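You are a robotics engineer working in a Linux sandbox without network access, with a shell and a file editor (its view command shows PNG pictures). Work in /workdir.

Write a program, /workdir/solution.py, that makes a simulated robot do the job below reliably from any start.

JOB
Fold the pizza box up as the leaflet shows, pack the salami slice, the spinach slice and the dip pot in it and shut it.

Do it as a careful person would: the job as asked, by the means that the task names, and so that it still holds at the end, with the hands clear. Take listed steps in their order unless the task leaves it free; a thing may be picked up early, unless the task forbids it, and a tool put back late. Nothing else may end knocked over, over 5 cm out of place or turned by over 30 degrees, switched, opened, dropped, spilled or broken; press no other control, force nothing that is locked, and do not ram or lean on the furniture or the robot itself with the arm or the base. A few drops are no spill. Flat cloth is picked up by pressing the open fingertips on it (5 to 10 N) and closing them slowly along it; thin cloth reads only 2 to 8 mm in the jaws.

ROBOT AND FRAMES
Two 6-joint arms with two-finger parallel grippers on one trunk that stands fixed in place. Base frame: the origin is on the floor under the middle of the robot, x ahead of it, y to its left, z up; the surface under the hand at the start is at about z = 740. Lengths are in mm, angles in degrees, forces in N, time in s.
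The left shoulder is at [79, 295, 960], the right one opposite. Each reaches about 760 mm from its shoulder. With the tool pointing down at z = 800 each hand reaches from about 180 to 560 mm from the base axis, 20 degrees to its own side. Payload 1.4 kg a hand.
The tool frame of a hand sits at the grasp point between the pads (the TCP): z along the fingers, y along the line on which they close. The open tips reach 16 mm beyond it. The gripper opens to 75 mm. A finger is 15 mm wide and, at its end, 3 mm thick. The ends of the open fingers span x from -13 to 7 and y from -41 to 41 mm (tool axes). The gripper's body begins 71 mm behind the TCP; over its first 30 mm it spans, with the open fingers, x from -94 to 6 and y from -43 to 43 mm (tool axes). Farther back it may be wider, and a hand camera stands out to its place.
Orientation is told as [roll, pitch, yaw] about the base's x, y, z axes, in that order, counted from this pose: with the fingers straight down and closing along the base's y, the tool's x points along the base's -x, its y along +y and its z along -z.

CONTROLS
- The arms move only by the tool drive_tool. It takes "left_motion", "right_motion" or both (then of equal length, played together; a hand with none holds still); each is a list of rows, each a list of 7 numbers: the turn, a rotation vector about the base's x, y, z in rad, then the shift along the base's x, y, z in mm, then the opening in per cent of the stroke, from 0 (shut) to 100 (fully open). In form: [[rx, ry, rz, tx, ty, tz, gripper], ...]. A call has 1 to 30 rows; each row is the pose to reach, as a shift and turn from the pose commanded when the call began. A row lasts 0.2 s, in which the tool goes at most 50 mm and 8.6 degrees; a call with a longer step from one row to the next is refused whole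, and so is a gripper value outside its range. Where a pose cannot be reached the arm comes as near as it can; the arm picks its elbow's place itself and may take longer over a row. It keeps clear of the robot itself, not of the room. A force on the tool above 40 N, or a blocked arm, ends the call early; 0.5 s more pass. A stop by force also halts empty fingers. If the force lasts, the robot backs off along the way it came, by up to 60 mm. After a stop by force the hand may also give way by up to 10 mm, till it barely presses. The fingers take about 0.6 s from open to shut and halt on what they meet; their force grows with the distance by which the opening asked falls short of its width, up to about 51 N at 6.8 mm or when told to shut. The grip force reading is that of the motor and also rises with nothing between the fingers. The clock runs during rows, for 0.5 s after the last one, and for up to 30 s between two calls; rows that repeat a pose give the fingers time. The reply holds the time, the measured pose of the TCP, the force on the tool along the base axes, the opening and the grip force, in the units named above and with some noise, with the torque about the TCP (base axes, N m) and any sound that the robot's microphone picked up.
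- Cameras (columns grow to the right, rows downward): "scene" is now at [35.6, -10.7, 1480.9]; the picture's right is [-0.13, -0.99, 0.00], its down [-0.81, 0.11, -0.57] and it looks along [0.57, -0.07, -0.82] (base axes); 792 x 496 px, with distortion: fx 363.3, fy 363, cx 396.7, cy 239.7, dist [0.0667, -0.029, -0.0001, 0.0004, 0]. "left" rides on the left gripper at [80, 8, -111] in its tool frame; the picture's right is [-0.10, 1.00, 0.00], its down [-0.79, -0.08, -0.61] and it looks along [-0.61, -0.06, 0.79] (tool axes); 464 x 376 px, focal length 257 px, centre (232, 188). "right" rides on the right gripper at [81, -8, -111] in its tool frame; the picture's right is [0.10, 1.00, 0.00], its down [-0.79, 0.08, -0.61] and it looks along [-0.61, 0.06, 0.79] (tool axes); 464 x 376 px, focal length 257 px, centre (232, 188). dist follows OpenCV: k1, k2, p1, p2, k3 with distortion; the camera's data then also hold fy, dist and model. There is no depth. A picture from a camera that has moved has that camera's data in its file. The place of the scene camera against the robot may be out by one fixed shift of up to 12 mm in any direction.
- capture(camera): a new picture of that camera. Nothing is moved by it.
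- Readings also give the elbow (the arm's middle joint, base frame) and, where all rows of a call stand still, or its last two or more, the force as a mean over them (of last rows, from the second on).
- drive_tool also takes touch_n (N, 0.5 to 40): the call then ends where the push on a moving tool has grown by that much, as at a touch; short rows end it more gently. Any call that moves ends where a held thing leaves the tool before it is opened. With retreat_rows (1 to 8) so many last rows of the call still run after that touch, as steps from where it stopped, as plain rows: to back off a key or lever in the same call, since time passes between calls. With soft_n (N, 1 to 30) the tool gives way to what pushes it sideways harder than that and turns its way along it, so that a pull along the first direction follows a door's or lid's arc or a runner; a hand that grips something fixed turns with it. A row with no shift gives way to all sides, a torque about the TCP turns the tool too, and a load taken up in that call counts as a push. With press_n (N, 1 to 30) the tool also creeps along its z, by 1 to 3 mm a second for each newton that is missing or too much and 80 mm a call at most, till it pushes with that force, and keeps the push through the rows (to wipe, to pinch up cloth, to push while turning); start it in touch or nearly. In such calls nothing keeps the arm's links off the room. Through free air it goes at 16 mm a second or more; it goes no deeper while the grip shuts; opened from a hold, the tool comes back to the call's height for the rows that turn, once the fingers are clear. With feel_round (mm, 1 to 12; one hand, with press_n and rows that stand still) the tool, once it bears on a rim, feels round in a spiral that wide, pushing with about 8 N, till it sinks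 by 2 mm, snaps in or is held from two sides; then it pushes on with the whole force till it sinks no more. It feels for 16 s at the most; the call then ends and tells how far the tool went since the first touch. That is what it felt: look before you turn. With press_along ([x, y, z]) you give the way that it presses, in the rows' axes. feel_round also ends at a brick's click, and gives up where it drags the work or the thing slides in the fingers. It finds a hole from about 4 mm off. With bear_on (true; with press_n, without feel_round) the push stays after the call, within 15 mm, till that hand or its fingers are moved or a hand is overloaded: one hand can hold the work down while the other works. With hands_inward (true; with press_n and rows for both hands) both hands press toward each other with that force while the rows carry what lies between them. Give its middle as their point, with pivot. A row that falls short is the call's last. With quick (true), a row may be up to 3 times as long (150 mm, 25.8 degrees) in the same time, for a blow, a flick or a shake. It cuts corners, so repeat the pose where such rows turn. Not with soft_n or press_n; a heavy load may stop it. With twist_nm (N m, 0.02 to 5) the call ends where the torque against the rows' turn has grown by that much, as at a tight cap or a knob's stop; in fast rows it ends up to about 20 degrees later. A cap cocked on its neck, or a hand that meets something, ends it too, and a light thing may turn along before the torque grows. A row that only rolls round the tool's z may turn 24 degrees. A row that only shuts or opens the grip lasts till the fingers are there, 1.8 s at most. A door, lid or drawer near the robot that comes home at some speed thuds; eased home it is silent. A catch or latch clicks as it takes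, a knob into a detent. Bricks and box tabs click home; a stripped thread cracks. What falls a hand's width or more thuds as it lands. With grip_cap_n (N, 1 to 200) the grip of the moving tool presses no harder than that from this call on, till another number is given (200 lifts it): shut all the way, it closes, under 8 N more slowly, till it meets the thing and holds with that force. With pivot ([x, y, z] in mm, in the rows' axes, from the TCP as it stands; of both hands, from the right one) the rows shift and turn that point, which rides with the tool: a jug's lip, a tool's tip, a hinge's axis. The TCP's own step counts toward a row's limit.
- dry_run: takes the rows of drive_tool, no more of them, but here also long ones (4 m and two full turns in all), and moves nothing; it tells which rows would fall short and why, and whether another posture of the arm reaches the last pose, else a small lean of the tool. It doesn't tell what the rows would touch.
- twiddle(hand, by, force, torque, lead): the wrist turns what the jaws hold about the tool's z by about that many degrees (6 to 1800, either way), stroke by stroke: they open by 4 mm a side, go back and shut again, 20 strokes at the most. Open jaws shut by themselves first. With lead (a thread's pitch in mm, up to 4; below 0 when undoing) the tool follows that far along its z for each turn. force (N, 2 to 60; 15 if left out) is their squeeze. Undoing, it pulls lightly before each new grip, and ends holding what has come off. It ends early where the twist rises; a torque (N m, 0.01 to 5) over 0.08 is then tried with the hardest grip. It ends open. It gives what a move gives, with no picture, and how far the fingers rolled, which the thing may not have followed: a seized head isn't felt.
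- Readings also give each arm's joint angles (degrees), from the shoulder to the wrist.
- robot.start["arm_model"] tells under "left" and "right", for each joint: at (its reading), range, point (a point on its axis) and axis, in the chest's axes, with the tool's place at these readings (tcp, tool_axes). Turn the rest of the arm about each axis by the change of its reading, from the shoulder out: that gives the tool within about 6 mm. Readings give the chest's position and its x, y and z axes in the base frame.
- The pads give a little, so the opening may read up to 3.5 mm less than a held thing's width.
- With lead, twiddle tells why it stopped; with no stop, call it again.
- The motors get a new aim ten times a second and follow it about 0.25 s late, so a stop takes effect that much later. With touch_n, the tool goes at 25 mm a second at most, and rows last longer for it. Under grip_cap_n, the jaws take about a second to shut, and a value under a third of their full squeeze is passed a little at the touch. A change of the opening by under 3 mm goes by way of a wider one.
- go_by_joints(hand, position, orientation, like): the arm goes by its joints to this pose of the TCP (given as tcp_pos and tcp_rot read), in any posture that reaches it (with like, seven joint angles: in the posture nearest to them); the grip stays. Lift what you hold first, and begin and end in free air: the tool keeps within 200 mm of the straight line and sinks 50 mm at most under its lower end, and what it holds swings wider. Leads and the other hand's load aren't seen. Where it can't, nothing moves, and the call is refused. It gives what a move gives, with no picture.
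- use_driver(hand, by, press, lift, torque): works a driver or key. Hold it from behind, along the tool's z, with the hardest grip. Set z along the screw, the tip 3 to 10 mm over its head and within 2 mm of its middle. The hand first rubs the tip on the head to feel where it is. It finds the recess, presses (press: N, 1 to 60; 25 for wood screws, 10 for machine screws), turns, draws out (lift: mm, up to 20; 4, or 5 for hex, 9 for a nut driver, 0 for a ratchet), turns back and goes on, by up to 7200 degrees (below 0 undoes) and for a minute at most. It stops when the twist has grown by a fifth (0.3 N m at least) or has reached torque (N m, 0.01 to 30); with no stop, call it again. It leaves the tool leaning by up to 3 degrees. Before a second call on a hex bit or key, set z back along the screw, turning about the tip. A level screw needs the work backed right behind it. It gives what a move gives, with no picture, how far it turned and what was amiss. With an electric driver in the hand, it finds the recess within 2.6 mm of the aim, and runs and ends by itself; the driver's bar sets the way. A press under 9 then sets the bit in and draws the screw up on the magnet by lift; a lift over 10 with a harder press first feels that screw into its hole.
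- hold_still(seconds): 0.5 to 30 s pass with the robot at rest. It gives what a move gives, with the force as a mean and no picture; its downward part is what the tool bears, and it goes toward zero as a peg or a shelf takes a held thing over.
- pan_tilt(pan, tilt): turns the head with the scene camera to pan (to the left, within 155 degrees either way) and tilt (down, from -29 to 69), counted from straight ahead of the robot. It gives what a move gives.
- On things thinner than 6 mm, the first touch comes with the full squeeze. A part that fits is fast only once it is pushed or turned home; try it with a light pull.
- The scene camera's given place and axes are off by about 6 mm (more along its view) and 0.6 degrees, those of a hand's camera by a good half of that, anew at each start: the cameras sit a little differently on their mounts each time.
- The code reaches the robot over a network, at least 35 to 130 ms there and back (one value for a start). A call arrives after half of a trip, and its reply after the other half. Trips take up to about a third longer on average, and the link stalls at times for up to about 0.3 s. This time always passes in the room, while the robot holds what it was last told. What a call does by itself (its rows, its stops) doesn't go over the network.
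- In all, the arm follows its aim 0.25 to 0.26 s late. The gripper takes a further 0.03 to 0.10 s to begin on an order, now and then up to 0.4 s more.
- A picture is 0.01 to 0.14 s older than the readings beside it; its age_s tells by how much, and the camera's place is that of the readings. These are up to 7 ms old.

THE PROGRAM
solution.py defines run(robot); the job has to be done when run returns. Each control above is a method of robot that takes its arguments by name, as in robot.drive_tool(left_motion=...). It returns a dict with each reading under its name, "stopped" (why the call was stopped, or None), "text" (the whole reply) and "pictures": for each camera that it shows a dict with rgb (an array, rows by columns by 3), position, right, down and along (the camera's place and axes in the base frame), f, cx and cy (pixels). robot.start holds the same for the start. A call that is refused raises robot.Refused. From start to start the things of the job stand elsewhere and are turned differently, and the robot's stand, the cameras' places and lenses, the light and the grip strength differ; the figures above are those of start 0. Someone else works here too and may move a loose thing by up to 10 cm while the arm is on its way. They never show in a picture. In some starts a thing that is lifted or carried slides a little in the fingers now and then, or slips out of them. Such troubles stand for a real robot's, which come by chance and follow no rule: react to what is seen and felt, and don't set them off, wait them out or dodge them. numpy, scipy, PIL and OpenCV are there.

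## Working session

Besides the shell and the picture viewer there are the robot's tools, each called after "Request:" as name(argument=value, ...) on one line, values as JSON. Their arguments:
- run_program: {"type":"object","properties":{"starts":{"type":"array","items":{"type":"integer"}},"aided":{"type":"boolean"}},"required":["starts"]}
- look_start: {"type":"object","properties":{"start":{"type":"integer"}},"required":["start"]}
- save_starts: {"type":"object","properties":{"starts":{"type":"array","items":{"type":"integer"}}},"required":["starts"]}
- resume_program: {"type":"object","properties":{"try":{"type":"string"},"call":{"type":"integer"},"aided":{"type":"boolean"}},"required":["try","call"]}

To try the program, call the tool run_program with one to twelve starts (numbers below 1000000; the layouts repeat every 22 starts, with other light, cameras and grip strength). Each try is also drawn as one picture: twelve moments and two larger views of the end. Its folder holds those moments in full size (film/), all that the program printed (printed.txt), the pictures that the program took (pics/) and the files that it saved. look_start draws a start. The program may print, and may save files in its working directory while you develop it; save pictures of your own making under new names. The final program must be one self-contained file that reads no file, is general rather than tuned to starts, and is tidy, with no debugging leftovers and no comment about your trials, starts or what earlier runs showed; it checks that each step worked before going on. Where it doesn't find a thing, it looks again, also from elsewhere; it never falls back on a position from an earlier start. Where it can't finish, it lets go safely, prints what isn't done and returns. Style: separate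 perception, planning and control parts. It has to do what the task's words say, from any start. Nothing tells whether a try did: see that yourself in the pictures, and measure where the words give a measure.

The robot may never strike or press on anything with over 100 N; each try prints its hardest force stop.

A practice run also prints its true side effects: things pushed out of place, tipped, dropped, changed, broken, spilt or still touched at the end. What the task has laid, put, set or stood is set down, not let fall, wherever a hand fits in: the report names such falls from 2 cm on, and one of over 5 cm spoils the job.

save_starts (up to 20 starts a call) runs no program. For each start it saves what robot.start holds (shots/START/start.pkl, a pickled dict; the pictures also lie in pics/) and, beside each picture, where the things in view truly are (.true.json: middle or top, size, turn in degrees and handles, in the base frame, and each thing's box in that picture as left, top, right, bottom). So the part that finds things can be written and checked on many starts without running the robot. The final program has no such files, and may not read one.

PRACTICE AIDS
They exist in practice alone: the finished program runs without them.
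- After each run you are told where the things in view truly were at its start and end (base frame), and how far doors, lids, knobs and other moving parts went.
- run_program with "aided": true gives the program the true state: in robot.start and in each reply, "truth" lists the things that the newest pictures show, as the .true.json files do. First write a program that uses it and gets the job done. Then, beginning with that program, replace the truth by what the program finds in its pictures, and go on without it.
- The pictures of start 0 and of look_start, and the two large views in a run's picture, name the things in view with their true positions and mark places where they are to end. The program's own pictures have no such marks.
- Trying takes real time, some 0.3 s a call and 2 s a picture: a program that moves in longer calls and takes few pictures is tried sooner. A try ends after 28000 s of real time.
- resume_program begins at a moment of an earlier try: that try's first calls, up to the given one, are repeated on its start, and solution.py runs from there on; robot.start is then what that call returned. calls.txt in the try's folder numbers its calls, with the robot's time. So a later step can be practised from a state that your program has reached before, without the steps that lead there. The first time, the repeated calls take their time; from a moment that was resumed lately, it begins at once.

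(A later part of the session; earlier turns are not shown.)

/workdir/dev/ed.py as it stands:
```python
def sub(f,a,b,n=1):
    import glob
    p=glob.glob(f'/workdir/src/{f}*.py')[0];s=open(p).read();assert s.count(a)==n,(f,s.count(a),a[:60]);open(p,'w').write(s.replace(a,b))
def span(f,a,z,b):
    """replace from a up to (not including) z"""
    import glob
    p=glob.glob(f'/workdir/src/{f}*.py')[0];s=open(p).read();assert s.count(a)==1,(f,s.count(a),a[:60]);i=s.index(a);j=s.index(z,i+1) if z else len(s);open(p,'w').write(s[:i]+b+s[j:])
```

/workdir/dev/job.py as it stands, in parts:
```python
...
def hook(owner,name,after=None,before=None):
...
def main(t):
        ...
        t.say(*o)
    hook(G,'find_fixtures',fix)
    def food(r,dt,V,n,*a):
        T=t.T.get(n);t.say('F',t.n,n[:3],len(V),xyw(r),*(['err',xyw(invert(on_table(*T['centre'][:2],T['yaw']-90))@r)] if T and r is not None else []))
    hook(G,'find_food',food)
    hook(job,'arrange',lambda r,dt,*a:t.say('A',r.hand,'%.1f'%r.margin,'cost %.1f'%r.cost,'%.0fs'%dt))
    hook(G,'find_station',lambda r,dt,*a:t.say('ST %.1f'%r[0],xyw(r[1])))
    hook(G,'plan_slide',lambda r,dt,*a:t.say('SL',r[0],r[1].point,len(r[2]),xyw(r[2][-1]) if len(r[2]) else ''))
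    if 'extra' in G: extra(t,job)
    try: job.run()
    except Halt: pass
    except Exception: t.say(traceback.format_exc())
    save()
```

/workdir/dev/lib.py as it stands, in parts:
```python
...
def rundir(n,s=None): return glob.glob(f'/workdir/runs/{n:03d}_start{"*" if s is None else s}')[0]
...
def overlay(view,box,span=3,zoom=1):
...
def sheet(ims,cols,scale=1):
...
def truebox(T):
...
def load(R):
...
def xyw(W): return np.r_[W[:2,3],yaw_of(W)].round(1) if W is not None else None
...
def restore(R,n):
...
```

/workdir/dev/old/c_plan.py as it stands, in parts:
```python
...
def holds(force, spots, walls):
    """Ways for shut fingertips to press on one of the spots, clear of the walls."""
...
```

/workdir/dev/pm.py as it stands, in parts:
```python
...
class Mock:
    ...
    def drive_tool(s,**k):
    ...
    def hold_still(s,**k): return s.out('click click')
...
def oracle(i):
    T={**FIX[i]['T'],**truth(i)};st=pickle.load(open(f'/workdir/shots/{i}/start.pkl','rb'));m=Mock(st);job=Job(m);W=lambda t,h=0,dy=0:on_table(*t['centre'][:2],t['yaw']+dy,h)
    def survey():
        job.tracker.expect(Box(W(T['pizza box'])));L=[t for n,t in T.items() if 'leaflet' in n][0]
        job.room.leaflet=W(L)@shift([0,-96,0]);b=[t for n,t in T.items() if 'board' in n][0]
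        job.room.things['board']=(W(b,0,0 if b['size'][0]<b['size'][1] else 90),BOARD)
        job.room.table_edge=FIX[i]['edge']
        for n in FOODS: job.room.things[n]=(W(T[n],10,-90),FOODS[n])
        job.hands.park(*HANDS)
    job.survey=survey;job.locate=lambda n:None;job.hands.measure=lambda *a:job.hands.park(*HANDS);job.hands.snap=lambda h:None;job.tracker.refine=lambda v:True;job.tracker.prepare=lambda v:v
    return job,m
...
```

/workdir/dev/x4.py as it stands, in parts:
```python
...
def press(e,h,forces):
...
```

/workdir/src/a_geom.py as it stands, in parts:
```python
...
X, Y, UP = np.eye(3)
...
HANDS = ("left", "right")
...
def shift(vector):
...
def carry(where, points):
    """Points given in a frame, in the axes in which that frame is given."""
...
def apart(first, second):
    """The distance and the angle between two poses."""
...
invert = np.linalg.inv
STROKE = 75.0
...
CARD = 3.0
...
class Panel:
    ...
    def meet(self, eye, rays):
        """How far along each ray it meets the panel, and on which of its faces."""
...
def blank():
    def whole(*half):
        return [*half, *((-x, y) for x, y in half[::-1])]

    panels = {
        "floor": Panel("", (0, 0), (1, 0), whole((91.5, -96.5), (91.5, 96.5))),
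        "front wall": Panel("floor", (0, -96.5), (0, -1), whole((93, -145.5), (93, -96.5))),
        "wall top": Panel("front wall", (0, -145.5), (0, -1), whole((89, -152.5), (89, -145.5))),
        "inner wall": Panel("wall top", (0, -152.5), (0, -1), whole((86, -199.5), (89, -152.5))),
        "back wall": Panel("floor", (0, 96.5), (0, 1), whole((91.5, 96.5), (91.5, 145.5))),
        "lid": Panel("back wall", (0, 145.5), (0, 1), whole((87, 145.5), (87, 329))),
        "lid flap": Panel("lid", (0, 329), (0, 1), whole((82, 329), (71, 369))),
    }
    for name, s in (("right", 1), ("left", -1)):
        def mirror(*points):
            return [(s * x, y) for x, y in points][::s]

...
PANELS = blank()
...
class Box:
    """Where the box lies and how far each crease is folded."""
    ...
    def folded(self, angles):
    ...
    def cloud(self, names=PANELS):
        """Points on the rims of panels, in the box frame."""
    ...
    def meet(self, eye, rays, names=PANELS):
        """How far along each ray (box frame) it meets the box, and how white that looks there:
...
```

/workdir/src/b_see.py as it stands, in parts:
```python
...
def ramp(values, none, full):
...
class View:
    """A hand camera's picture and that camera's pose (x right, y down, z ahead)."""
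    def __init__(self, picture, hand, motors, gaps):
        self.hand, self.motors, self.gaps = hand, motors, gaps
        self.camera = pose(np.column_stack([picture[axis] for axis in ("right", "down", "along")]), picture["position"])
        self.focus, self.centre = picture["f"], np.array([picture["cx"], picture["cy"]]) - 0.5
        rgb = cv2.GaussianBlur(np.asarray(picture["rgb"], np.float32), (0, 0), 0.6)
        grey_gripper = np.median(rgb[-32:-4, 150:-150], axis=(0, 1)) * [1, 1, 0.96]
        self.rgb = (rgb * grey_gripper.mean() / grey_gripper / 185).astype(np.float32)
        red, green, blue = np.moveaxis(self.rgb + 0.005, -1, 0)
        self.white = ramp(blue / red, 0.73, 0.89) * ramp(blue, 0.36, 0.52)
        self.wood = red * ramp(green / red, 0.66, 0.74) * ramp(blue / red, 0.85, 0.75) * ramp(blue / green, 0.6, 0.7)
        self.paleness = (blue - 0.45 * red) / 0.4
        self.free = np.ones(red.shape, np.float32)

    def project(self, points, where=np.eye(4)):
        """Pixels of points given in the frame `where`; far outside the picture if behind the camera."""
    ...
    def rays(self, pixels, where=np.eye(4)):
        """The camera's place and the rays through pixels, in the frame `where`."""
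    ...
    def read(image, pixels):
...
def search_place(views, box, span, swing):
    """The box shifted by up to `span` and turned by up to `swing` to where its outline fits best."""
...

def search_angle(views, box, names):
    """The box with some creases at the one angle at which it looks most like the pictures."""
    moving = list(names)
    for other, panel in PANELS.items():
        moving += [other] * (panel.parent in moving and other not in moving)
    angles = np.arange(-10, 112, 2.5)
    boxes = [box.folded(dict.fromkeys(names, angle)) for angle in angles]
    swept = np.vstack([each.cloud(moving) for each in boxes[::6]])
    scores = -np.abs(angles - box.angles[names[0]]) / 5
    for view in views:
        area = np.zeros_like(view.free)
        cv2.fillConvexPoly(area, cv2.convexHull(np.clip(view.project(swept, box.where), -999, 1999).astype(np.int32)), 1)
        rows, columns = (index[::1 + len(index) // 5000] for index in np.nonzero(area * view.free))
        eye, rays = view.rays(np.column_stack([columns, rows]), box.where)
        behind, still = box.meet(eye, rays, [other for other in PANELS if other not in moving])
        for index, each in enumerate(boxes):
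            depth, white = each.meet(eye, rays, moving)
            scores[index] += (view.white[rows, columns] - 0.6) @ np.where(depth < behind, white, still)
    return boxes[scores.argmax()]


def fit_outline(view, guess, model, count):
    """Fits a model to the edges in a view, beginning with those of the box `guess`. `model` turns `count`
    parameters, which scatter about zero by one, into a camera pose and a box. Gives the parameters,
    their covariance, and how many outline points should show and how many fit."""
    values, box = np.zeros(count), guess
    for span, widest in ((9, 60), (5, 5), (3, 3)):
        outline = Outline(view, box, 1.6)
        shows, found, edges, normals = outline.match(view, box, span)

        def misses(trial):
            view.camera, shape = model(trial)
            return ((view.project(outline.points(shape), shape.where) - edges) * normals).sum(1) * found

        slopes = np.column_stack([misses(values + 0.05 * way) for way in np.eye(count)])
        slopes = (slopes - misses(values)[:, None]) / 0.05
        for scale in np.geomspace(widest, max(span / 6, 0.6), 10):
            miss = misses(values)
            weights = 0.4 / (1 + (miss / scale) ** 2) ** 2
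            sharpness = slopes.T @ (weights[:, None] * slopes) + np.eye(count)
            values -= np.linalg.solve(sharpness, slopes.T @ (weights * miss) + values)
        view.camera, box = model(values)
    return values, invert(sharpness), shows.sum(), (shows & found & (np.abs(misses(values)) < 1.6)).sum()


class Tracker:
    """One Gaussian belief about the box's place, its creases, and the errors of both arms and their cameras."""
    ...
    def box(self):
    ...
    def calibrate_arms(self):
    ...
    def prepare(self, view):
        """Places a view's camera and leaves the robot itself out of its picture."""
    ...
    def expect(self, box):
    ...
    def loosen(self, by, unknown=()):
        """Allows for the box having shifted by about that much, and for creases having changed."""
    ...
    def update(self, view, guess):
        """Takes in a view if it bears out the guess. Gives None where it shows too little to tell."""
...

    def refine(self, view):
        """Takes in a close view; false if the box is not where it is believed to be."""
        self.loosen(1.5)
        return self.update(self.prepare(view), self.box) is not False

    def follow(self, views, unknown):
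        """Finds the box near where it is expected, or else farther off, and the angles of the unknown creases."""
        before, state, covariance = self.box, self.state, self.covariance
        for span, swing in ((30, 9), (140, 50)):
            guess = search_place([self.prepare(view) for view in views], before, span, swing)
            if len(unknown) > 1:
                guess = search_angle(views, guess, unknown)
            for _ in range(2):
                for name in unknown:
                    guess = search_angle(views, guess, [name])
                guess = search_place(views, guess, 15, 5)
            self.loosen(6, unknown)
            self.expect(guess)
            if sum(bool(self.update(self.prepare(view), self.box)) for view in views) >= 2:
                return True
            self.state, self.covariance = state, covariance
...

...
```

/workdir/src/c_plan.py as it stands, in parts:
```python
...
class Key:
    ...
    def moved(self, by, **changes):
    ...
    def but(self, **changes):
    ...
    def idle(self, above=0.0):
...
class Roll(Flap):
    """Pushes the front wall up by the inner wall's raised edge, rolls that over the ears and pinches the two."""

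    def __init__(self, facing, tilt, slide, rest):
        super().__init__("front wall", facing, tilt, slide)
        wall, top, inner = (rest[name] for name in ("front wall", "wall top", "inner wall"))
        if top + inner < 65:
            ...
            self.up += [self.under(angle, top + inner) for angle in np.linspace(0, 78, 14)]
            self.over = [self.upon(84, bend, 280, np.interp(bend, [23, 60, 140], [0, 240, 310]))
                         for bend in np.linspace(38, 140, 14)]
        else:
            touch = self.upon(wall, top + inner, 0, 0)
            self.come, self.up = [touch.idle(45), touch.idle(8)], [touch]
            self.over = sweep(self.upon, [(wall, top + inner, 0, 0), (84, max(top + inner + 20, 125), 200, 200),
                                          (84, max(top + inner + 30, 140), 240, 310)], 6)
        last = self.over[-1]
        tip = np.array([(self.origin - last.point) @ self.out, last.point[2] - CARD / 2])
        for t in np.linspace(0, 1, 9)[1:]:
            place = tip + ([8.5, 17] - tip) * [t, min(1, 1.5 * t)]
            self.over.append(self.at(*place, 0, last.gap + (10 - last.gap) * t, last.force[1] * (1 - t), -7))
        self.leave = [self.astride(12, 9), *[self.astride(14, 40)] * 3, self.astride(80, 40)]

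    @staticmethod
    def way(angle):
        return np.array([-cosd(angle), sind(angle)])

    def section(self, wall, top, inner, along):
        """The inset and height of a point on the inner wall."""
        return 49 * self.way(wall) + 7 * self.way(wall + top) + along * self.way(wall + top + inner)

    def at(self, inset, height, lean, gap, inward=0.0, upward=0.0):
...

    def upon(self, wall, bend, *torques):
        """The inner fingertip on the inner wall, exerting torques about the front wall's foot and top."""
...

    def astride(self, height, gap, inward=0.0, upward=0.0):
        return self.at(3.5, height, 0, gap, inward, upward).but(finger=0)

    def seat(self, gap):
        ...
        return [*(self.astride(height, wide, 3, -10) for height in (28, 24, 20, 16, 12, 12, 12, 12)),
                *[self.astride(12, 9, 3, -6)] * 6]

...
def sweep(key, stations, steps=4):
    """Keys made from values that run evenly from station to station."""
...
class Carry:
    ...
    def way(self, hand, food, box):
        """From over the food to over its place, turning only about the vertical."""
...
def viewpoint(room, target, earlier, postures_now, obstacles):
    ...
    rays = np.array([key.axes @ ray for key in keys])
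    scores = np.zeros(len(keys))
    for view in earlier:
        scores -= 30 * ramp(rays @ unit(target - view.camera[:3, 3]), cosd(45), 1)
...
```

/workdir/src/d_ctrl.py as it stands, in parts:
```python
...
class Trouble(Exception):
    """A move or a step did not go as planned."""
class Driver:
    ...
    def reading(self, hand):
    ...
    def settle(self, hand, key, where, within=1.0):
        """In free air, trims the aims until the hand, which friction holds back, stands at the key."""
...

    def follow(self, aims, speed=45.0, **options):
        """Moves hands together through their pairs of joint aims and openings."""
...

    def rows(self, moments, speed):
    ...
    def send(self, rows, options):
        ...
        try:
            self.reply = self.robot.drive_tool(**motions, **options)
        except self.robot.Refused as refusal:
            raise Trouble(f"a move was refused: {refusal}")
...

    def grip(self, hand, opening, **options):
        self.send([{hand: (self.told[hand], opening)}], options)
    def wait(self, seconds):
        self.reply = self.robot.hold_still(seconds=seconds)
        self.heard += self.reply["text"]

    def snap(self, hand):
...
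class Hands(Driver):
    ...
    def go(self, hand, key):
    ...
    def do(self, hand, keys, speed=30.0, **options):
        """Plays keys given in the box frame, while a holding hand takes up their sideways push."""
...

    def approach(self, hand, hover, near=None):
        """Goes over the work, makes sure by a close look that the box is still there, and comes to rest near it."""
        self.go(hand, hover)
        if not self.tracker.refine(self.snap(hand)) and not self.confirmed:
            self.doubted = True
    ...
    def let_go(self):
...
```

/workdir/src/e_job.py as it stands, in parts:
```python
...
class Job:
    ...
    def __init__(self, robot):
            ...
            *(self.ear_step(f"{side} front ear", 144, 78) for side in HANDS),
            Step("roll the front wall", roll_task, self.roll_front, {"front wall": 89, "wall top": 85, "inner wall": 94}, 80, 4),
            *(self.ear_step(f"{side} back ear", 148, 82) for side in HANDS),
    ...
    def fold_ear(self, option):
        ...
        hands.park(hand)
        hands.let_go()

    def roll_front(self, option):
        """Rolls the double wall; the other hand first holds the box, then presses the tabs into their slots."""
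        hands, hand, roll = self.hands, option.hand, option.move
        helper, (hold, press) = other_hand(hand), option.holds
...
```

View /tmp/a.png

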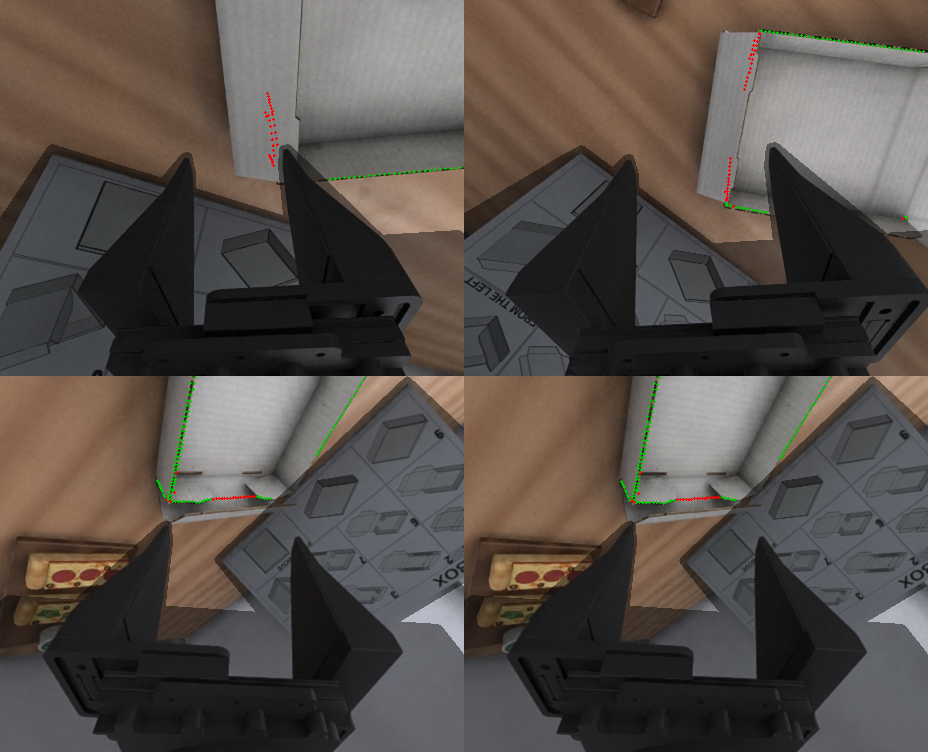

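```bash
cd /workdir/dev; python3 - <<'EOF'
from lib import *
import lib
R=rundir(72);t,room,S=restore(R,454);V=load(R)[12:14];N=('front wall','wall top','inner wall')
f=lib.search_angle
def g(v,b,n):
    r=f(v,b,n);print(n,[r.angles[k] for k in N],xyw(r.where));return r
lib.search_angle=g
b=t.box;t.follow(V,N)
ims=[overlay(v,b) for v in V]+[np.repeat((v.white*v.free*255).astype(np.uint8)[...,None],3,2) for v in V]
sheet(ims,2)
EOF
```

```text
('front wall', 'wall top', 'inner wall') [np.float64(90.0), np.float64(90.0), np.float64(90.0)] [392.1 121.2  77.7]
['front wall'] [np.float64(95.0), np.float64(90.0), np.float64(90.0)] [392.1 121.2  77.7]
['wall top'] [np.float64(95.0), np.float64(90.0), np.float64(90.0)] [392.1 121.2  77.7]
['inner wall'] [np.float64(95.0), np.float64(90.0), np.float64(90.0)] [392.1 121.2  77.7]
['front wall'] [np.float64(92.5), np.float64(90.0), np.float64(90.0)] [389.2 121.8  78.9]
['wall top'] [np.float64(92.5), np.float64(92.5), np.float64(90.0)] [389.2 121.8  78.9]
['inner wall'] [np.float64(92.5), np.float64(92.5), np.float64(90.0)] [389.2 121.8  78.9]
```

View /tmp/a.png

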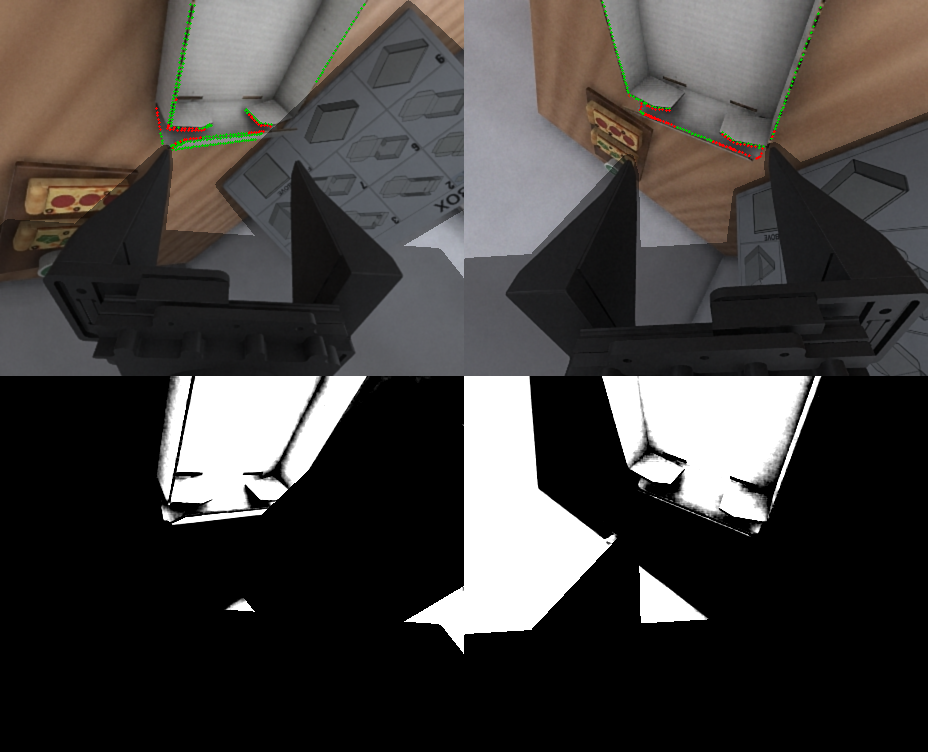

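```bash
cd /workdir/dev; python3 - <<'EOF'
from ed import *
sub('b','''        self.white = ramp(blue / red, 0.73, 0.89) * ramp(blue, 0.36, 0.52)
''','''        self.grey = ramp(blue / red, 0.73, 0.89)
        self.white = self.grey * ramp(blue, 0.36, 0.52)
''')
sub('b','''            depth, white = each.meet(eye, rays, moving)
            scores[index] += (view.white[rows, columns] - 0.6) @ np.where(depth < behind, white, still)
''','''            depth, white = each.meet(eye, rays, moving)
            scores[index] += card @ (np.where(depth < behind, white, still) > 0)
''')
sub('b','''        for index, each in enumerate(boxes):
''','''        card = (0.75 * view.grey + 0.25 * view.white)[rows, columns] - 0.6
        for index, each in enumerate(boxes):
''')
span('b','    def refine(self, view):','    def follow(','''    def refine(self, view, by):
        """Takes in a close view of a box that may have shifted by a little; false if it is elsewhere."""
        self.loosen(by)
        self.prepare(view)
        return self.update(view, self.box if by < 3 else search_place([view], self.box, 2 * by, by / 2)) is not False

''')
span('d','''        try:
            self.reply = self.robot.drive_tool''','    def grip(','''        try:
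            self.hear(self.robot.drive_tool(**motions, **options))
        except self.robot.Refused as refusal:
            raise Trouble(f"a move was refused: {refusal}")
        row = re.search(r"row (\\d+)", self.reply["stopped"] or "")
        done = min(max(int(row[1]), 1), len(rows)) if row else len(rows)
        for hand, (goal, opening) in rows[done - 1].items():
            self.told[hand], self.opening[hand] = goal, opening
        self.check(rows[0])
        return done

    def hear(self, reply):
        self.reply = reply
        self.heard += reply["text"]

    def check(self, moved=()):
        """After a stop, or a row that fell short, the robot counts from where its hands really are."""
        stopped, short = self.reply["stopped"] or "", "out of reach" in self.reply["text"]
        for hand in HANDS:
            if stopped or short and hand in moved:
                self.told[hand] = self.reading(hand)
        if short or stopped and "left the tool" not in stopped:
            raise Trouble(f"a move ended early: {stopped or 'out of reach'}")

''')
sub('d','''        self.reply = self.robot.hold_still(seconds=seconds)
        self.heard += self.reply["text"]
''','''        self.hear(self.robot.hold_still(seconds=seconds))
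        self.check()
''')
sub('d','def approach(self, hand, hover, near=None):','def approach(self, hand, hover, near=None, unsure=1.5):')
sub('d','self.tracker.refine(self.snap(hand))','self.tracker.refine(self.snap(hand), unsure)')
span('c','''        else:
            touch = self.upon(''','    @staticmethod\n    def way','''            last = self.over[-1]
            tip = np.array([(self.origin - last.point) @ self.out, last.point[2] - CARD / 2])
            for t in np.linspace(0, 1, 9)[1:]:
                place = tip + ([8.5, 17] - tip) * [t, min(1, 1.5 * t)]
                self.over.append(self.at(*place, 0, last.gap + (10 - last.gap) * t, last.force[1] * (1 - t), -7))
        else:
            touch = self.behind(wall, 12, -20, STROKE)
            self.come = [touch.moved(12 * self.out + 55 * UP), touch.moved(12 * self.out)]
            self.up = [touch, *sweep(self.behind, [(wall, 12, -20, STROKE, 0, 0), (90, 12, -20, STROKE, 6, 0)], 8)]
            self.over = sweep(self.behind, [(90, 12, -20, STROKE, 6, 0), (90, 12, -20, 42, 6, 0), (90, 14, -5, 40, 6, 5),
                                            (90, 24, 0, 34, 5, 10), (90, 34, 0, 20, 3, 10)])
        self.leave = [self.astride(12, 9), *(self.astride(14, gap) for gap in (24, 40, 56, 70, 70, 70)), self.astride(80, 70)]

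''')
sub('c','''    def astride(self, height''','''    def behind(self, wall, below, lean, gap, inward=0.0, down=0.0):
        """The outer finger against the top of a front wall that has sprung back, its tip that far below it."""
        tip = 49 * self.way(wall) + 2 * self.way(wall - 90) - below * self.way(90 + lean)
        return self.at(*tip, lean, gap, inward, -down).but(finger=-self.inner)

    def astride(self, height''')
sub('c','''self.over = [self.upon(84, bend, 280, np.interp(bend, [23, 60, 140], [0, 240, 310]))
                         for bend in np.linspace(38, 140, 14)]''','''self.over = [self.upon(bend) for bend in np.linspace(38, 140, 14)]''')
span('c','    def upon(self','    def behind(','''    def upon(self, bend):
        """The inner fingertip bends the inner wall down and keeps the front wall upright by friction."""
        top = np.interp(bend, [38, 74, 180], [7, 16, 90])
        tip = self.section(84, top, bend - top, 37) - np.interp(bend, [35, 90], [4, 1.5]) * self.way(174 + bend)
        lever = tip - self.section(84, top, 0, 0)
        torques = [280, np.interp(bend - top, [16, 46, 140], [0, 240, 420])]
        force = np.linalg.solve([[tip[1], -tip[0]], [lever[1], -lever[0]]], torques)
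        gap = max(0, tip[0] + np.interp(bend, [35, 100], [-25, 24]))
        return self.at(*tip, np.interp(bend, [35, 100], [-15, 0]), gap, *force)

''')
sub('c','*[self.astride(12, 9, 3, -6)] * 6]','*[self.astride(12, 9, 1, -6)] * 6]')
sub('c','''    scores = np.zeros(len(keys))
    for view in earlier:''','''    scores = -rays[:, 2] * (5 if earlier else 25)
    for view in earlier:''')
sub('e','''        hands.let_go()
        hands.go(helper, press.idle(40))
        hands.do(helper, [press.idle(8)], 10)
        hands.settle(helper, press.idle(8), self.box.where)
''','''        before = hands.tip(hand)[:3, 3]
        hands.let_go()
        shifted = shift((hands.tip(hand)[:3, 3] - before) * [1, 1, 0]) @ self.box.where
        self.tracker.expect(Box(shifted, self.box.angles).folded({"front wall": 90, "wall top": 58, "inner wall": 121}))
        hands.approach(helper, press.idle(50), press.idle(8), unsure=4)
''')
s=open('job.py').read()
s=s.replace("    if 'extra' in G","""    REC=dict(views=[],calls=[])
    def newview(r,dt,v,p,hand,m,g): v.index=len(REC['views']);REC['views'].append(({k:x for k,x in p.items() if k!='rgb'},hand,m,g,dict(t.T)))
    hook(View,'__init__',newview)
    def rec(kind): return lambda tr,V,a:REC['calls'].append((kind,t.n,copy.deepcopy(tr.__dict__),[v.index for v in (V if kind=='follow' else [V])],a))
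    hook(Tracker,'follow',before=rec('follow'));hook(Tracker,'refine',before=rec('refine'))
    hook(G,'find_food',before=lambda V,n,around,span,*a:REC['calls'].append(('food',t.n,copy.deepcopy(job.tracker.__dict__),[v.index for v in V],(n,around,span))))
    if 'extra' in G""")+"    pickle.dump(REC,open('rec.pkl','wb'))\n"
open('job.py','w').write(s)
s=open('pm.py').read().replace("refine=lambda v:True","refine=lambda *v:True");open('pm.py','w').write(s)
open('lib.py','a').write('''def records(R,kind):
    C=pickle.load(open(R+'/rec.pkl','rb'));F=sorted(glob.glob(R+'/pics/*_left.png')+glob.glob(R+'/pics/*_right.png'),key=lambda f:int(f.split('/')[-1].split('_')[0]));F=F[len(F)-len(C['views']):]
    for k,n,d,idx,a in C['calls']:
        if k==kind:
            t=Tracker();t.__dict__.update(d);t.calibrate_arms()
            def views(idx=idx):
                V=[]
                for i in idx:
                    p,h,m,g,T=C['views'][i];v=View(dict(p,rgb=np.array(Image.open(F[i]).convert('RGB'))),h,m,g);v.T=T;V.append(t.prepare(v))
                return V
            yield n,t,views,a
''')
EOF
python3 - <<'EOF'
from lib import *
N=('front wall','wall top','inner wall')
for r,n,a in((72,454,12),(72,397,4),(71,423,-2),(72,454,10)):
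    R=rundir(r);t,room,S=restore(R,n);V=load(R)[a:][:2];t.expect(t.box.folded(dict.fromkeys(N,90)));t0=time.time()
    print(t.follow(V,N),[round(t.box.angles[k]) for k in N],[V[0].T[k]['now'] for k in N],time.time()-t0)
EOF
python3 pm.py 2 | tail -2 | cut -c1-100; cat > f1.py <<'EOF'
def extra(t,job):
    f=job.steps[0].act
    def act(option):
        job.steps[0].act=f
        option.holds=(option.holds[0],option.holds[1].moved(-14*Y));f(option)
    job.steps[0].act=act
EOF
./mk from=72_2/397 stop="lid flap" max=520
```

```text
True [50, 47, 47] [52.1, 14.8, 77.6] 6.105741262435913
True [89, 94, 90] [51.7, 30.9, 71.3] 2.871932029724121
True [88, 89, 90] [51.7, 30.9, 76.4] 3.212893486022949
True [90, 87, 107] [52.1, 14.8, 77.6] 4.51987099647522
The box is folded, packed and shut.
2 |ls: l17.7 |rs: l19.1 |iw: r0.6 l12.5 ST12.5[370 140  40](4s) SLl9p l12.5 |lfe: r15.7 |rfe: l13.7 
```

Request:
resume_program(try="072_start2", call=397, aided=true)

```text
start 2: the program ran to its end; ended at 1154 s after 99 calls; force stops 0; side effects: none; picture: runs/073_start2/film.png
truly, at the start (base frame, mm): pizza box middle [393.0, 113.0, 741.0], turned 47.0 degrees; salami slice middle [577.0, -106.0, 760.0], turned -117.0 degrees; pizza box inside top [391.0, 114.0, 743.0], turned 47.0 degrees; spinach slice middle [655.0, -151.0, 760.0], turned -123.0 degrees; dip pot middle [734.0, -191.0, 762.0], turned -110.0 degrees; pizza box left front ear middle [402.0, -56.0, 741.0], turned to -0.0 degrees (shut 90.0, open 0.0); pizza box left back ear middle [225.0, 111.0, 741.0], turned to 0.0 degrees (shut 90.0, open 0.0); pizza box left side middle [313.0, 28.0, 741.0], turned to 0.0 degrees (shut 90.0, open 0.0); pizza box back wall middle [304.0,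 196.0, 741.0], turned to -0.0 degrees (shut 90.0, open 0.0); pizza box left lid wing middle [144.0, 200.0, 741.0], turned to 0.0 degrees (shut 90.0, open 0.0); pizza box inner wall middle [521.0, -8.0, 741.0], turned to 0.0 degrees (shut 90.0, open 0.0); pizza box wall top middle [501.0, 10.0, 741.0], turned to -0.0 degrees (shut 90.0, open 0.0); pizza box front wall middle [481.0, 30.0, 741.0], turned to -0.0 degrees (shut 90.0, open 0.0); pizza box lid middle [220.0, 275.0, 741.0], turned to 0.0 degrees (shut 90.0, open 0.0); pizza box right back ear middle [384.0, 280.0, 741.0], turned to 0.0 degrees (shut 90.0, open 0.0); pizza box right side middle [472.0, 197.0, 741.0], turned to 0.0 degrees (shut 90.0, open 0.0)
truly, at the end (base frame, mm): pizza box middle [470.0, 58.0, 741.0], turned 39.0 degrees; salami slice middle [577.0, -106.0, 760.0], turned -117.0 degrees; pizza box inside top [469.0, 59.0, 743.0], turned 39.0 degrees; spinach slice middle [655.0, -151.0, 760.0], turned -123.0 degrees; dip pot middle [734.0, -191.0, 762.0], turned -110.0 degrees; pizza box left side middle [398.0, 0.0, 766.0], turned to 88.6 degrees (shut 90.0, open 0.0); pizza box wall top middle [529.0, -15.0, 791.0], turned to 79.3 degrees (shut 90.0, open 0.0); pizza box left front ear middle [479.0, -54.0, 767.0], turned to 89.8 degrees (shut 90.0, open 0.0); pizza box left back ear middle [361.0, 91.0, 767.0], turned to 87.8 degrees (shut 90.0, open 0.0); pizza box inner wall middle [526.0, -12.0, 768.0], turned to 99.7 degrees (shut 90.0, open 0.0); pizza box front wall middle [531.0, -18.0, 766.0], turned to 89.5 degrees (shut 90.0, open 0.0); pizza box right front ear middle [578.0, 24.0, 767.0], turned to 89.9 degrees (shut 90.0, open 0.0); pizza box back wall middle [394.0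, 153.0, 742.0], turned to 0.0 degrees (shut 90.0, open 0.0); pizza box right side middle [542.0, 115.0, 766.0], turned to 88.6 degrees (shut 90.0, open 0.0); pizza box right back ear middle [461.0, 173.0, 767.0], turned to 83.9 degrees (shut 90.0, open 0.0); pizza box left lid wing middle [237.0, 179.0, 742.0], turned to 0.2 degrees (shut 90.0, open 0.0)
truly, parts that move: pizza box left front ear turns from 90 (shut) to 0 (open) degrees: -0 at the start, -0 to 90.8 on the way, 89.8 at the end; pizza box left back ear turns from 90 (shut) to 0 (open) degrees: 0 at the start, -10.2 to 148.2 on the way, 87.8 at the end; pizza box left side turns from 90 (shut) to 0 (open) degrees: 0 at the start, 0 to 88.9 on the way, 88.6 at the end; pizza box back wall turns from 90 (shut) to 0 (open) degrees: -0 at the start, -2.6 to 0.2 on the way, 0 at the end; pizza box left lid wing turns from 90 (shut) to 0 (open) degrees: 0 at the start, 0 to 0.2 on the way, 0.2 at the end; pizza box inner wall turns from 90 (shut) to 0 (open) degrees: 0 at the start, 0 to 124.2 on the way, 99.7 at the end; pizza box wall top turns from 90 (shut) to 0 (open) degrees: -0 at the start, -0.9 to 81.1 on the way, 79.3 at the end; pizza box front wall turns from 90 (shut) to 0 (open) degrees: -0 at the start, -0 to 90.6 on the way, 89.5 at the end
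```

```bash
cd /workdir; dev/lq
```

```text
/workdir/runs/073_start2
0 pb=382,119,45 rs=80 iw=71 rfe=84 ls=87 lbe=-9 wt=31 fw=52 lfe=85
== 397 roll the front wall clock 890
A right 11.6 cost 4.0 3s
R 399 l99/117~2 err -0,-0,0.2 wt 43(31) iw 60(71)
R 402 r169/175~1 err 1,1,0.2 wt 41(31) iw 61(71)
405 l g0/37 F0,7,19 @3,61,3 r g75/2 F3,-7,-2 @-35,-58,47 lfe=91 ls=86 iw=66 wt=30 fw=90 rs=81 rfe=94
406 l g0/37 F1,-1,0 @-1,65,6 r g20/2 F1,0,0 @-37,-86,12 pb=385,117,45 lfe=90 ls=87 iw=122 wt=43 rs=87 rfe=90 stopped in row 16 (right hand): the held thing left the tool;
407 l g0/36 F1,0,16 @3,66,3 r g11/14 F-2,-2,3 @-43,-88,5 pb=384,117,45 ls=88 wt=55 fw=91 rs=88
408 l g0/36 F-1,1,-1 @1,69,70 iw=121 wt=57 fw=90
409 l g0/36 F0,1,0 @79,-88,104 pb=383,117,45 iw=120 wt=58
R 410 l48/53~2 err -5,1,-0.4 rs 80(88) rfe 84(90)
420 l g0/36 F3,-3,12 @67,-88,54 iw=119 wt=59
422 l g0/36 F2,-3,16 @68,-87,54 wt=60
423 iw=118
424 l g0/35 F2,0,19 @66,-87,52 iw=110 wt=69
425 ls=89 iw=103 wt=76 rs=89
426 l g0/36 F0,-1,23 @67,-86,50 iw=99 wt=81 heard: click, click
427 iw=98
429 l g0/36 F1,0,0 @73,184,328 pb=382,118,45 iw=99
430 r g70/0 F-5,0,-1 @-42,-88,75 pb=381,117,44 wt=80
M 436 l116/157~2 r237/298~1 err 0,2,0.1 fw 89(90) wt 87(80) iw 88(99) rs 81(89) rfe 83(90)
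== 436 fold the left back ear clock 977
ST 12.8 470,60,40.0
SL left [-92.33604499  40.          31.48834822] 9 470,60,40.0
R 439 l38/66~0 err -0,2,0.1 wt 87(80) iw 88(99) rs 81(89) rfe 83(90)
445 l g2/51 F0,-2,-1 @-92,39,29 pb=380,117,44
446 l g24/0 F0,1,-2 @-90,40,96 pb=466,59,40
M 451 l137/141~8 r177/186~2 err -1,2,0.3 wt 86(80) iw 88(99) rfe 83(90)
A right 13.3 cost 4.0 20s
R 454 l65/87~0 err -2,2,0.4 wt 86(80) iw 88(99) rfe 83(90)
R 457 r114/118~1 err -1,2,0.1 wt 86(80) iw 88(99) rfe 82(90)
463 r g3/51 F1,0,1 @-98,124,34 lbe=-10 ls=88
464 l g0/37 F-1,1,13 @3,48,5 r g3/51 F0,2,-3 @-74,67,34 pb=465,58,41 lbe=148
466 l g0/38 F0,2,14 @3,47,5 r g32/0 F-4,-1,-1 @-64,95,83 lbe=88 ls=89
M 472 l181/189~1 l162/171~6 err 0,3,-0.1 iw 88(99) rfe 82(90) lbe 89(88)
== 472 fold the right back ear clock 1086
A left 7.8 cost 0.0 0s
R 475 r198/222~0 err 1,3,0.0 iw 88(99) rfe 82(90)
R 478 l156/170~2 err -1,1,0.1 iw 88(99) rfe 82(90)
485 l g3/51 F-1,1,1 @93,130,31 rs=88
486 l g3/51 F-3,6,1 @71,69,32 r g0/36 F-1,0,12 @-54,-39,2 pb=470,58,39 rbe=141
487 iw=100 wt=79 rbe=142
488 l g32/0 F-1,0,-1 @49,102,79 r g0/36 F-1,0,12 @-54,-39,2 rbe=84
490 r g0/36 F-1,0,-1 @-57,-38,68 rs=89
M 496 l194/208~0 r261/278~0 err 1,3,-0.3 iw 88(100) rfe 82(90) rbe 85(84)
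== 496 fold the lid flap clock 1154
```

```bash
cd /workdir/dev; python3 - <<'EOF'
from ed import *
span('b','def search_angle(','def fit_outline','''def likeness(views, boxes, moving=PANELS):
    """How well each of some boxes, which differ in the `moving` panels, covers what looks like card."""
    swept = np.vstack([carry(box.where, box.cloud(moving)) for box in boxes])
    scores = np.zeros(len(boxes))
    for view in views:
        area = np.zeros_like(view.free)
        cv2.fillConvexPoly(area, cv2.convexHull(np.clip(view.project(swept), -999, 1999).astype(np.int32)), 1)
        rows, columns = np.nonzero(area * view.free)
        stride = 1 + len(rows) // 5000
        rows, columns = rows[::stride], columns[::stride]
        pixels, card = np.column_stack([columns, rows]), (0.75 * view.grey + 0.25 * view.white)[rows, columns] - 0.6
        behind, still = boxes[0].meet(*view.rays(pixels, boxes[0].where), [name for name in PANELS if name not in moving])
        for index, box in enumerate(boxes):
            depth, white = box.meet(*view.rays(pixels, box.where), moving)
            scores[index] += card @ (np.where(depth < behind, white, still) > 0)
    return scores


def search_angle(views, box, names):
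    """The box with some creases at the one angle at which it looks most like the pictures."""
    moving = list(names)
    for other, panel in PANELS.items():
        moving += [other] * (panel.parent in moving and other not in moving)
    angles = np.arange(-10, 112, 2.5)
    boxes = [box.folded(dict.fromkeys(names, angle)) for angle in angles]
    return boxes[np.argmax(likeness(views, boxes, moving) - np.abs(angles - box.angles[names[0]]) / 5)]


def search_box(views, box, unknown):
    """The box with its unknown creases and, in turn with them, its place fitted to the pictures."""
    if len(unknown) > 1:
        box = search_angle(views, box, unknown)
    for _ in range(2):
        for name in unknown:
            box = search_angle(views, box, [name])
        box = search_place(views, box, 15, 5)
    return box


''')
span('b','''            guess = search_place([self.prepare(view) for view in views], before''','''            self.loosen(6, unknown)''','''            moved = search_place([self.prepare(view) for view in views], before, span, swing)
            starts = [moved] + [before] * bool(unknown and max(apart(moved.where, before.where)) > 8)
            guesses = [search_box(views, start, unknown) for start in starts]
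            guess = guesses[likeness(views, guesses).argmax()]
''')
sub('e','''Box(shifted, self.box.angles).folded({"front wall": 90, "wall top": 58, "inner wall": 121}))''','''Box(shifted, self.box.angles).folded(Roll.PINCHED))''')
sub('c','''pinches the two."""
''','''pinches the two."""

    PINCHED = {"front wall": 90, "wall top": 58, "inner wall": 121,
               "left side": 88, "right side": 88, "left front ear": 90, "right front ear": 90}
''')
sub('e','{"front wall": 89, "wall top": 85, "inner wall": 94}','{"front wall": 89, "wall top": 82, "inner wall": 97}')
EOF
python3 - <<'EOF'
from lib import *
N=('front wall','wall top','inner wall')
for r,n,a in((72,454,12),(72,397,3),(71,423,-2),(71,410,-6),(72,454,10)):
    R=rundir(r);t,room,S=restore(R,n);V=load(R)[a:][:2];t.expect(t.box.folded(dict.fromkeys(N,90)));t0=time.time()
    print(t.follow(V,N),[round(t.box.angles[k]) for k in N],[V[0].T[k]['now'] for k in N],xyw(invert(truebox(V[0].T).where)@t.box.where),time.time()-t0)
EOF
./mk from=73_2/496 stop="pack3" max=1000
```

```text
True [51, 44, 48] [52.1, 14.8, 77.6] [ 1.4 -0.5 -0.4] 7.378320217132568
True [51, 47, 55] [51.7, 30.9, 71.3] [ 0.7 -0.7  0.2] 6.765483379364014
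True [53, 49, 56] [51.7, 30.9, 76.4] [1.  0.3 0.2] 5.863180875778198
True [53, 40, 66] [51.7, 30.9, 76.4] [0.6 1.7 0.1] 7.306080102920532
True [49, 45, 50] [52.1, 14.8, 77.6] [ 2.2 -0.4 -0.1] 5.7665112018585205
```

Request:
resume_program(try="073_start2", call=496, aided=true)

```text
start 2: the program ran to its end; ended at 2186 s after 461 calls; force stops 2, the hardest at 40 N; side effects: none; picture: runs/074_start2/film.png
truly, at the start (base frame, mm): pizza box middle [393.0, 113.0, 741.0], turned 47.0 degrees; salami slice middle [577.0, -106.0, 760.0], turned -117.0 degrees; pizza box inside top [391.0, 114.0, 743.0], turned 47.0 degrees; spinach slice middle [655.0, -151.0, 760.0], turned -123.0 degrees; dip pot middle [734.0, -191.0, 762.0], turned -110.0 degrees; pizza box left front ear middle [402.0, -56.0, 741.0], turned to -0.0 degrees (shut 90.0, open 0.0); pizza box left back ear middle [225.0, 111.0, 741.0], turned to 0.0 degrees (shut 90.0, open 0.0); pizza box left side middle [313.0, 28.0, 741.0], turned to 0.0 degrees (shut 90.0, open 0.0); pizza box back wall middle [304.0, 196.0, 741.0], turned to -0.0 degrees (shut 90.0, open 0.0); pizza box left lid wing middle [144.0, 200.0, 741.0], turned to 0.0 degrees (shut 90.0, open 0.0); pizza box inner wall middle [521.0, -8.0, 741.0], turned to 0.0 degrees (shut 90.0, open 0.0); pizza box wall top middle [501.0, 10.0, 741.0], turned to -0.0 degrees (shut 90.0, open 0.0); pizza box front wall middle [481.0, 30.0, 741.0], turned to -0.0 degrees (shut 90.0, open 0.0); pizza box lid middle [220.0, 275.0, 741.0], turned to 0.0 degrees (shut 90.0, open 0.0); pizza box right back ear middle [384.0, 280.0, 741.0], turned to 0.0 degrees (shut 90.0, open 0.0); pizza box right side middle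 [472.0, 197.0, 741.0], turned to 0.0 degrees (shut 90.0, open 0.0)
truly, at the end (base frame, mm): pizza box middle [447.0, 169.0, 741.0], turned 146.0 degrees; salami slice middle [443.0, 174.0, 753.0], turned -109.0 degrees; pizza box inside top [446.0, 168.0, 743.0], turned 146.0 degrees; spinach slice middle [509.0, 161.0, 763.0], turned -128.0 degrees; dip pot middle [415.0, 108.0, 765.0], turned -37.0 degrees; pizza box right lid wing middle [273.0, 67.0, 854.0], turned to 89.8 degrees (shut 90.0, open 0.0); pizza box lid middle [338.0, 8.0, 839.0], turned to 20.3 degrees (shut 90.0, open 0.0); pizza box right back ear middle [340.0, 126.0, 767.0], turned to 83.7 degrees (shut 90.0, open 0.0); pizza box left lid wing middle [417.0, -30.0, 854.0], turned to 92.2 degrees (shut 90.0, open 0.0); pizza box back wall middle [382.0, 72.0, 754.0], turned to 31.6 degrees (shut 90.0, open 0.0); pizza box lid flap middle [310.0, -34.0, 931.0], turned to 54.8 degrees (shut 90.0, open 0.0); pizza box left back ear middle [448.0, 55.0, 767.0], turned to 87.7 degrees (shut 90.0, open 0.0); pizza box right side middle [371.0, 221.0, 766.0], turned to 88.7 degrees (shut 90.0, open 0.0); pizza box left side middle [523.0, 118.0, 766.0], turned to 88.7 degrees (shut 90.0, open 0.0); pizza box wall top middle [499.0, 247.0, 791.0], turned to 78.8 degrees (shut 90.0, open 0.0); pizza box inner wall middle [497.0, 244.0, 768.0], turned to 100.2 degrees (shut 90.0, open 0.0)
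truly, parts that move: pizza box left front ear turns from 90 (shut) to 0 (open) degrees: -0 at the start, -0 to 90.8 on the way, 89.6 at the end; pizza box left back ear turns from 90 (shut) to 0 (open) degrees: 0 at the start, -10.2 to 148.2 on the way, 87.7 at the end; pizza box left side turns from 90 (shut) to 0 (open) degrees: 0 at the start, 0 to 88.9 on the way, 88.7 at the end; pizza box back wall turns from 90 (shut) to 0 (open) degrees: -0 at the start, -0.1 to 90.4 on the way, 31.6 at the end; pizza box left lid wing turns from 90 (shut) to 0 (open) degrees: 0 at the start, 0 to 163.5 on the way, 92.2 at the end; pizza box inner wall turns from 90 (shut) to 0 (open) degrees: 0 at the start, 0 to 122 on the way, 100.2 at the end; pizza box wall top turns from 90 (shut) to 0 (open) degrees: -0 at the start, -0 to 81.1 on the way, 78.8 at the end; pizza box front wall turns from 90 (shut) to 0 (open) degrees: -0 at the start, -0 to 90.6 on the way, 89.5 at the end
```

```bash
cd /workdir; dev/lq | sed -E 's/ (iw|rfe|wt) [0-9]+\([0-9]+\)//g' | grep -E "^(==|M|PR|TR|ST|F|A| |Tr)|stop|reach" | cut -c1-140
```

```text
== 496 fold the lid flap clock 1154
ST 10.9 410,20,20.0
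M 511 l142/142~1 r265/272~2 err 1,4,-0.0
A left 8.7 cost 0.0 22s
M 530 l178/184~0 l129/136~3 err -1,3,0.1 lf 15(12)
== 530 fold the lid flap clock 1235
A left 7.6 cost 0.0 0s
M 548 l178/184~1 l124/133~1 err -1,3,0.0 lf 21(20)
== 548 fold the lid flap clock 1265
A left 7.6 cost 0.0 0s
M 566 l152/157~0 l110/123~1 err -1,3,-0.0 lf 28(29)
== 566 fold the lid flap clock 1296
A left 7.7 cost 0.0 0s
M 580 l157/161~0 l158/164~2 err -0,2,-0.1 lf 55(56)
== 580 fold the left lid wing clock 1323
A left 9.0 cost 7.7 0s
M 598 l260/270~0 l104/141~1 err -1,2,0.4 llw 6(4)
== 598 fold the left lid wing clock 1354
A left 7.5 cost 7.7 0s
M 616 l260/268~0 l102/147~2 err -2,2,0.3 llw 11(10)
== 616 fold the left lid wing clock 1384
A left 5.7 cost 7.7 0s
M 634 l233/240~0 l105/147~1 err -1,2,-0.4 llw 23(22)
== 634 fold the left lid wing clock 1414
A left 4.5 cost 7.7 0s
M 652 l231/240~0 l113/151~3 err -1,2,-0.0 llw 30(30)
== 652 fold the left lid wing clock 1443
ST 10.7 490,60,40.0
M 666 l153/167~0 r190/197~2 err 2,2,-0.3
A left 10.9 cost 1.2 14s
M 682 l171/182~0 l134/135~0 err -0,2,-0.3 llw 41(41)
== 682 fold the left lid wing clock 1514
ST 10.7 490,60,40.0
M 696 l154/170~0 r174/180~1 err 2,2,0.2
A left 12.0 cost 1.2 16s
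M 712 l178/191~0 l172/175~0 err -0,2,0.1 llw 93(92)
== 712 fold the right lid wing clock 1591
A left 7.1 cost 1.2 0s
M 730 l182/188~1 l177/179~4 err 1,4,-0.0 rlw 16(16)
== 730 fold the right lid wing clock 1623
A left 5.7 cost 1.2 0s
M 747 l146/153~1 l171/172~2 err 1,4,-0.1 rlw 28(27)
== 747 fold the right lid wing clock 1654
A left 5.1 cost 1.2 0s
M 760 l164/168~0 l188/191~3 err 1,4,0.1 rlw 37(37)
== 760 fold the right lid wing clock 1684
A left 13.7 cost 0.0 0s
M 775 l156/159~0 l170/173~2 err 1,3,0.1 rlw 90(90)
== 775 raise the lid clock 1716
ST 15.2 470,120,160.0
M 789 l138/149~0 r193/212~1 err 1,-1,-0.5
A right 14.9 cost 0.0 7s
M 809 l318/362~1 r298/317~4 err 1,-0,0.2 bw 16(16) l 20(20)
== 809 raise the lid clock 1801
A right 11.7 cost 0.0 0s
M 829 l208/256~3 r101/104~1 err 0,0,0.3 bw 32(33) l 23(21)
== 829 pack0 clock 1855
M 835 l122/128~2 r124/149~9 err -0,-0,0.6
F 837 sal 1 582,-101,-24.8 err -2,-6,-177.8
A right 16.1 cost 8.4 0s
838 r g75/0 F-3,1,4 @-238,531,389 stopped in row 24 (right hand): the force on the tool passed its limit at 40 N (the readings are from afte
TROUBLE a move ended early: stopped in row 24 (right hand): the force on the tool passed its limit at 40 N (the readings are from after the 
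== 838 pack0 clock 1889
M 844 l135/137~0 r124/152~5 err -0,-0,0.4
F 846 sal 1 568,-108,-26.4 err 7,6,-179.4
A right 16.2 cost 4.9 0s
847 r g75/0 F-1,0,2 @-265,531,446 stopped in row 23 (right hand): the force on the tool passed its limit at 40 N (the readings are from afte
TROUBLE a move ended early: stopped in row 23 (right hand): the force on the tool passed its limit at 40 N (the readings are from after the 
== 847 pack0 clock 1919
M 853 l134/138~0 r125/152~8 err -1,-0,0.4
F 855 sal 1 581,-101,-26.4 err -1,-6,-179.4
A right 15.5 cost 7.8 0s
F 857 sal 1 582,-104,-26.4 err -3,-4,-179.4
M 874 r118/148~0 l219/226~1 err 1,-1,-0.0
F 876 sal 1 447,178,-13.6 err 2,-6,-176.6
== 876 pack1 clock 1992
M 880 l156/162~0 l232/244~6 err 2,-1,0.1
F 883 spi 1 655,-140,148.0 err 6,-10,1.0
A right 20.7 cost 6.9 0s
F 885 spi 1 653,-154,147.2 err 0,4,0.2
TROUBLE the spinach slice is not where it was
== 886 pack1 clock 2016
M 891 l161/167~0 l232/244~3 err 2,-1,0.2
F 894 spi 1 654,-141,148.0 err 6,-8,1.0
A right 20.7 cost 6.9 0s
F 896 spi 1 658,-151,148.8 err -2,-2,1.8
M 914 r82/97~0 l305/338~4 err 2,-1,0.1 lfe 83(90)
F 916 spi 1 510,166,142.1 err 2,-5,0.1
== 916 pack2 clock 2088
M 920 l128/139~0 l185/196~3 err 1,-1,0.2 lfe 83(90)
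F 923 dip 1 739,-187,60.8 err -3,-5,-99.2
A right 12.6 cost 4.3 0s
924 r g75/0 F0,-1,0 @-366,167,195 right hand out of reach, approached as far as the arm can: row 1 (row 1: the arm can't take that pose from
TROUBLE a move ended early: out of reach
== 924 pack2 clock 2106
M 929 l169/176~0 l232/241~2 err 3,-1,0.3 lfe 84(90)
F 932 dip 1 737,-186,60.8 err -1,-6,-99.2
A right 12.6 cost 4.3 0s
F 934 dip 1 738,-189,60.8 err -3,-3,-99.2
M 955 l156/159~0 r134/172~3 err 1,-2,0.2 lfe 84(90)
F 957 dip 1 413,105,146.2 err 4,0,-86.8
== 957 pack3 clock 2186
```

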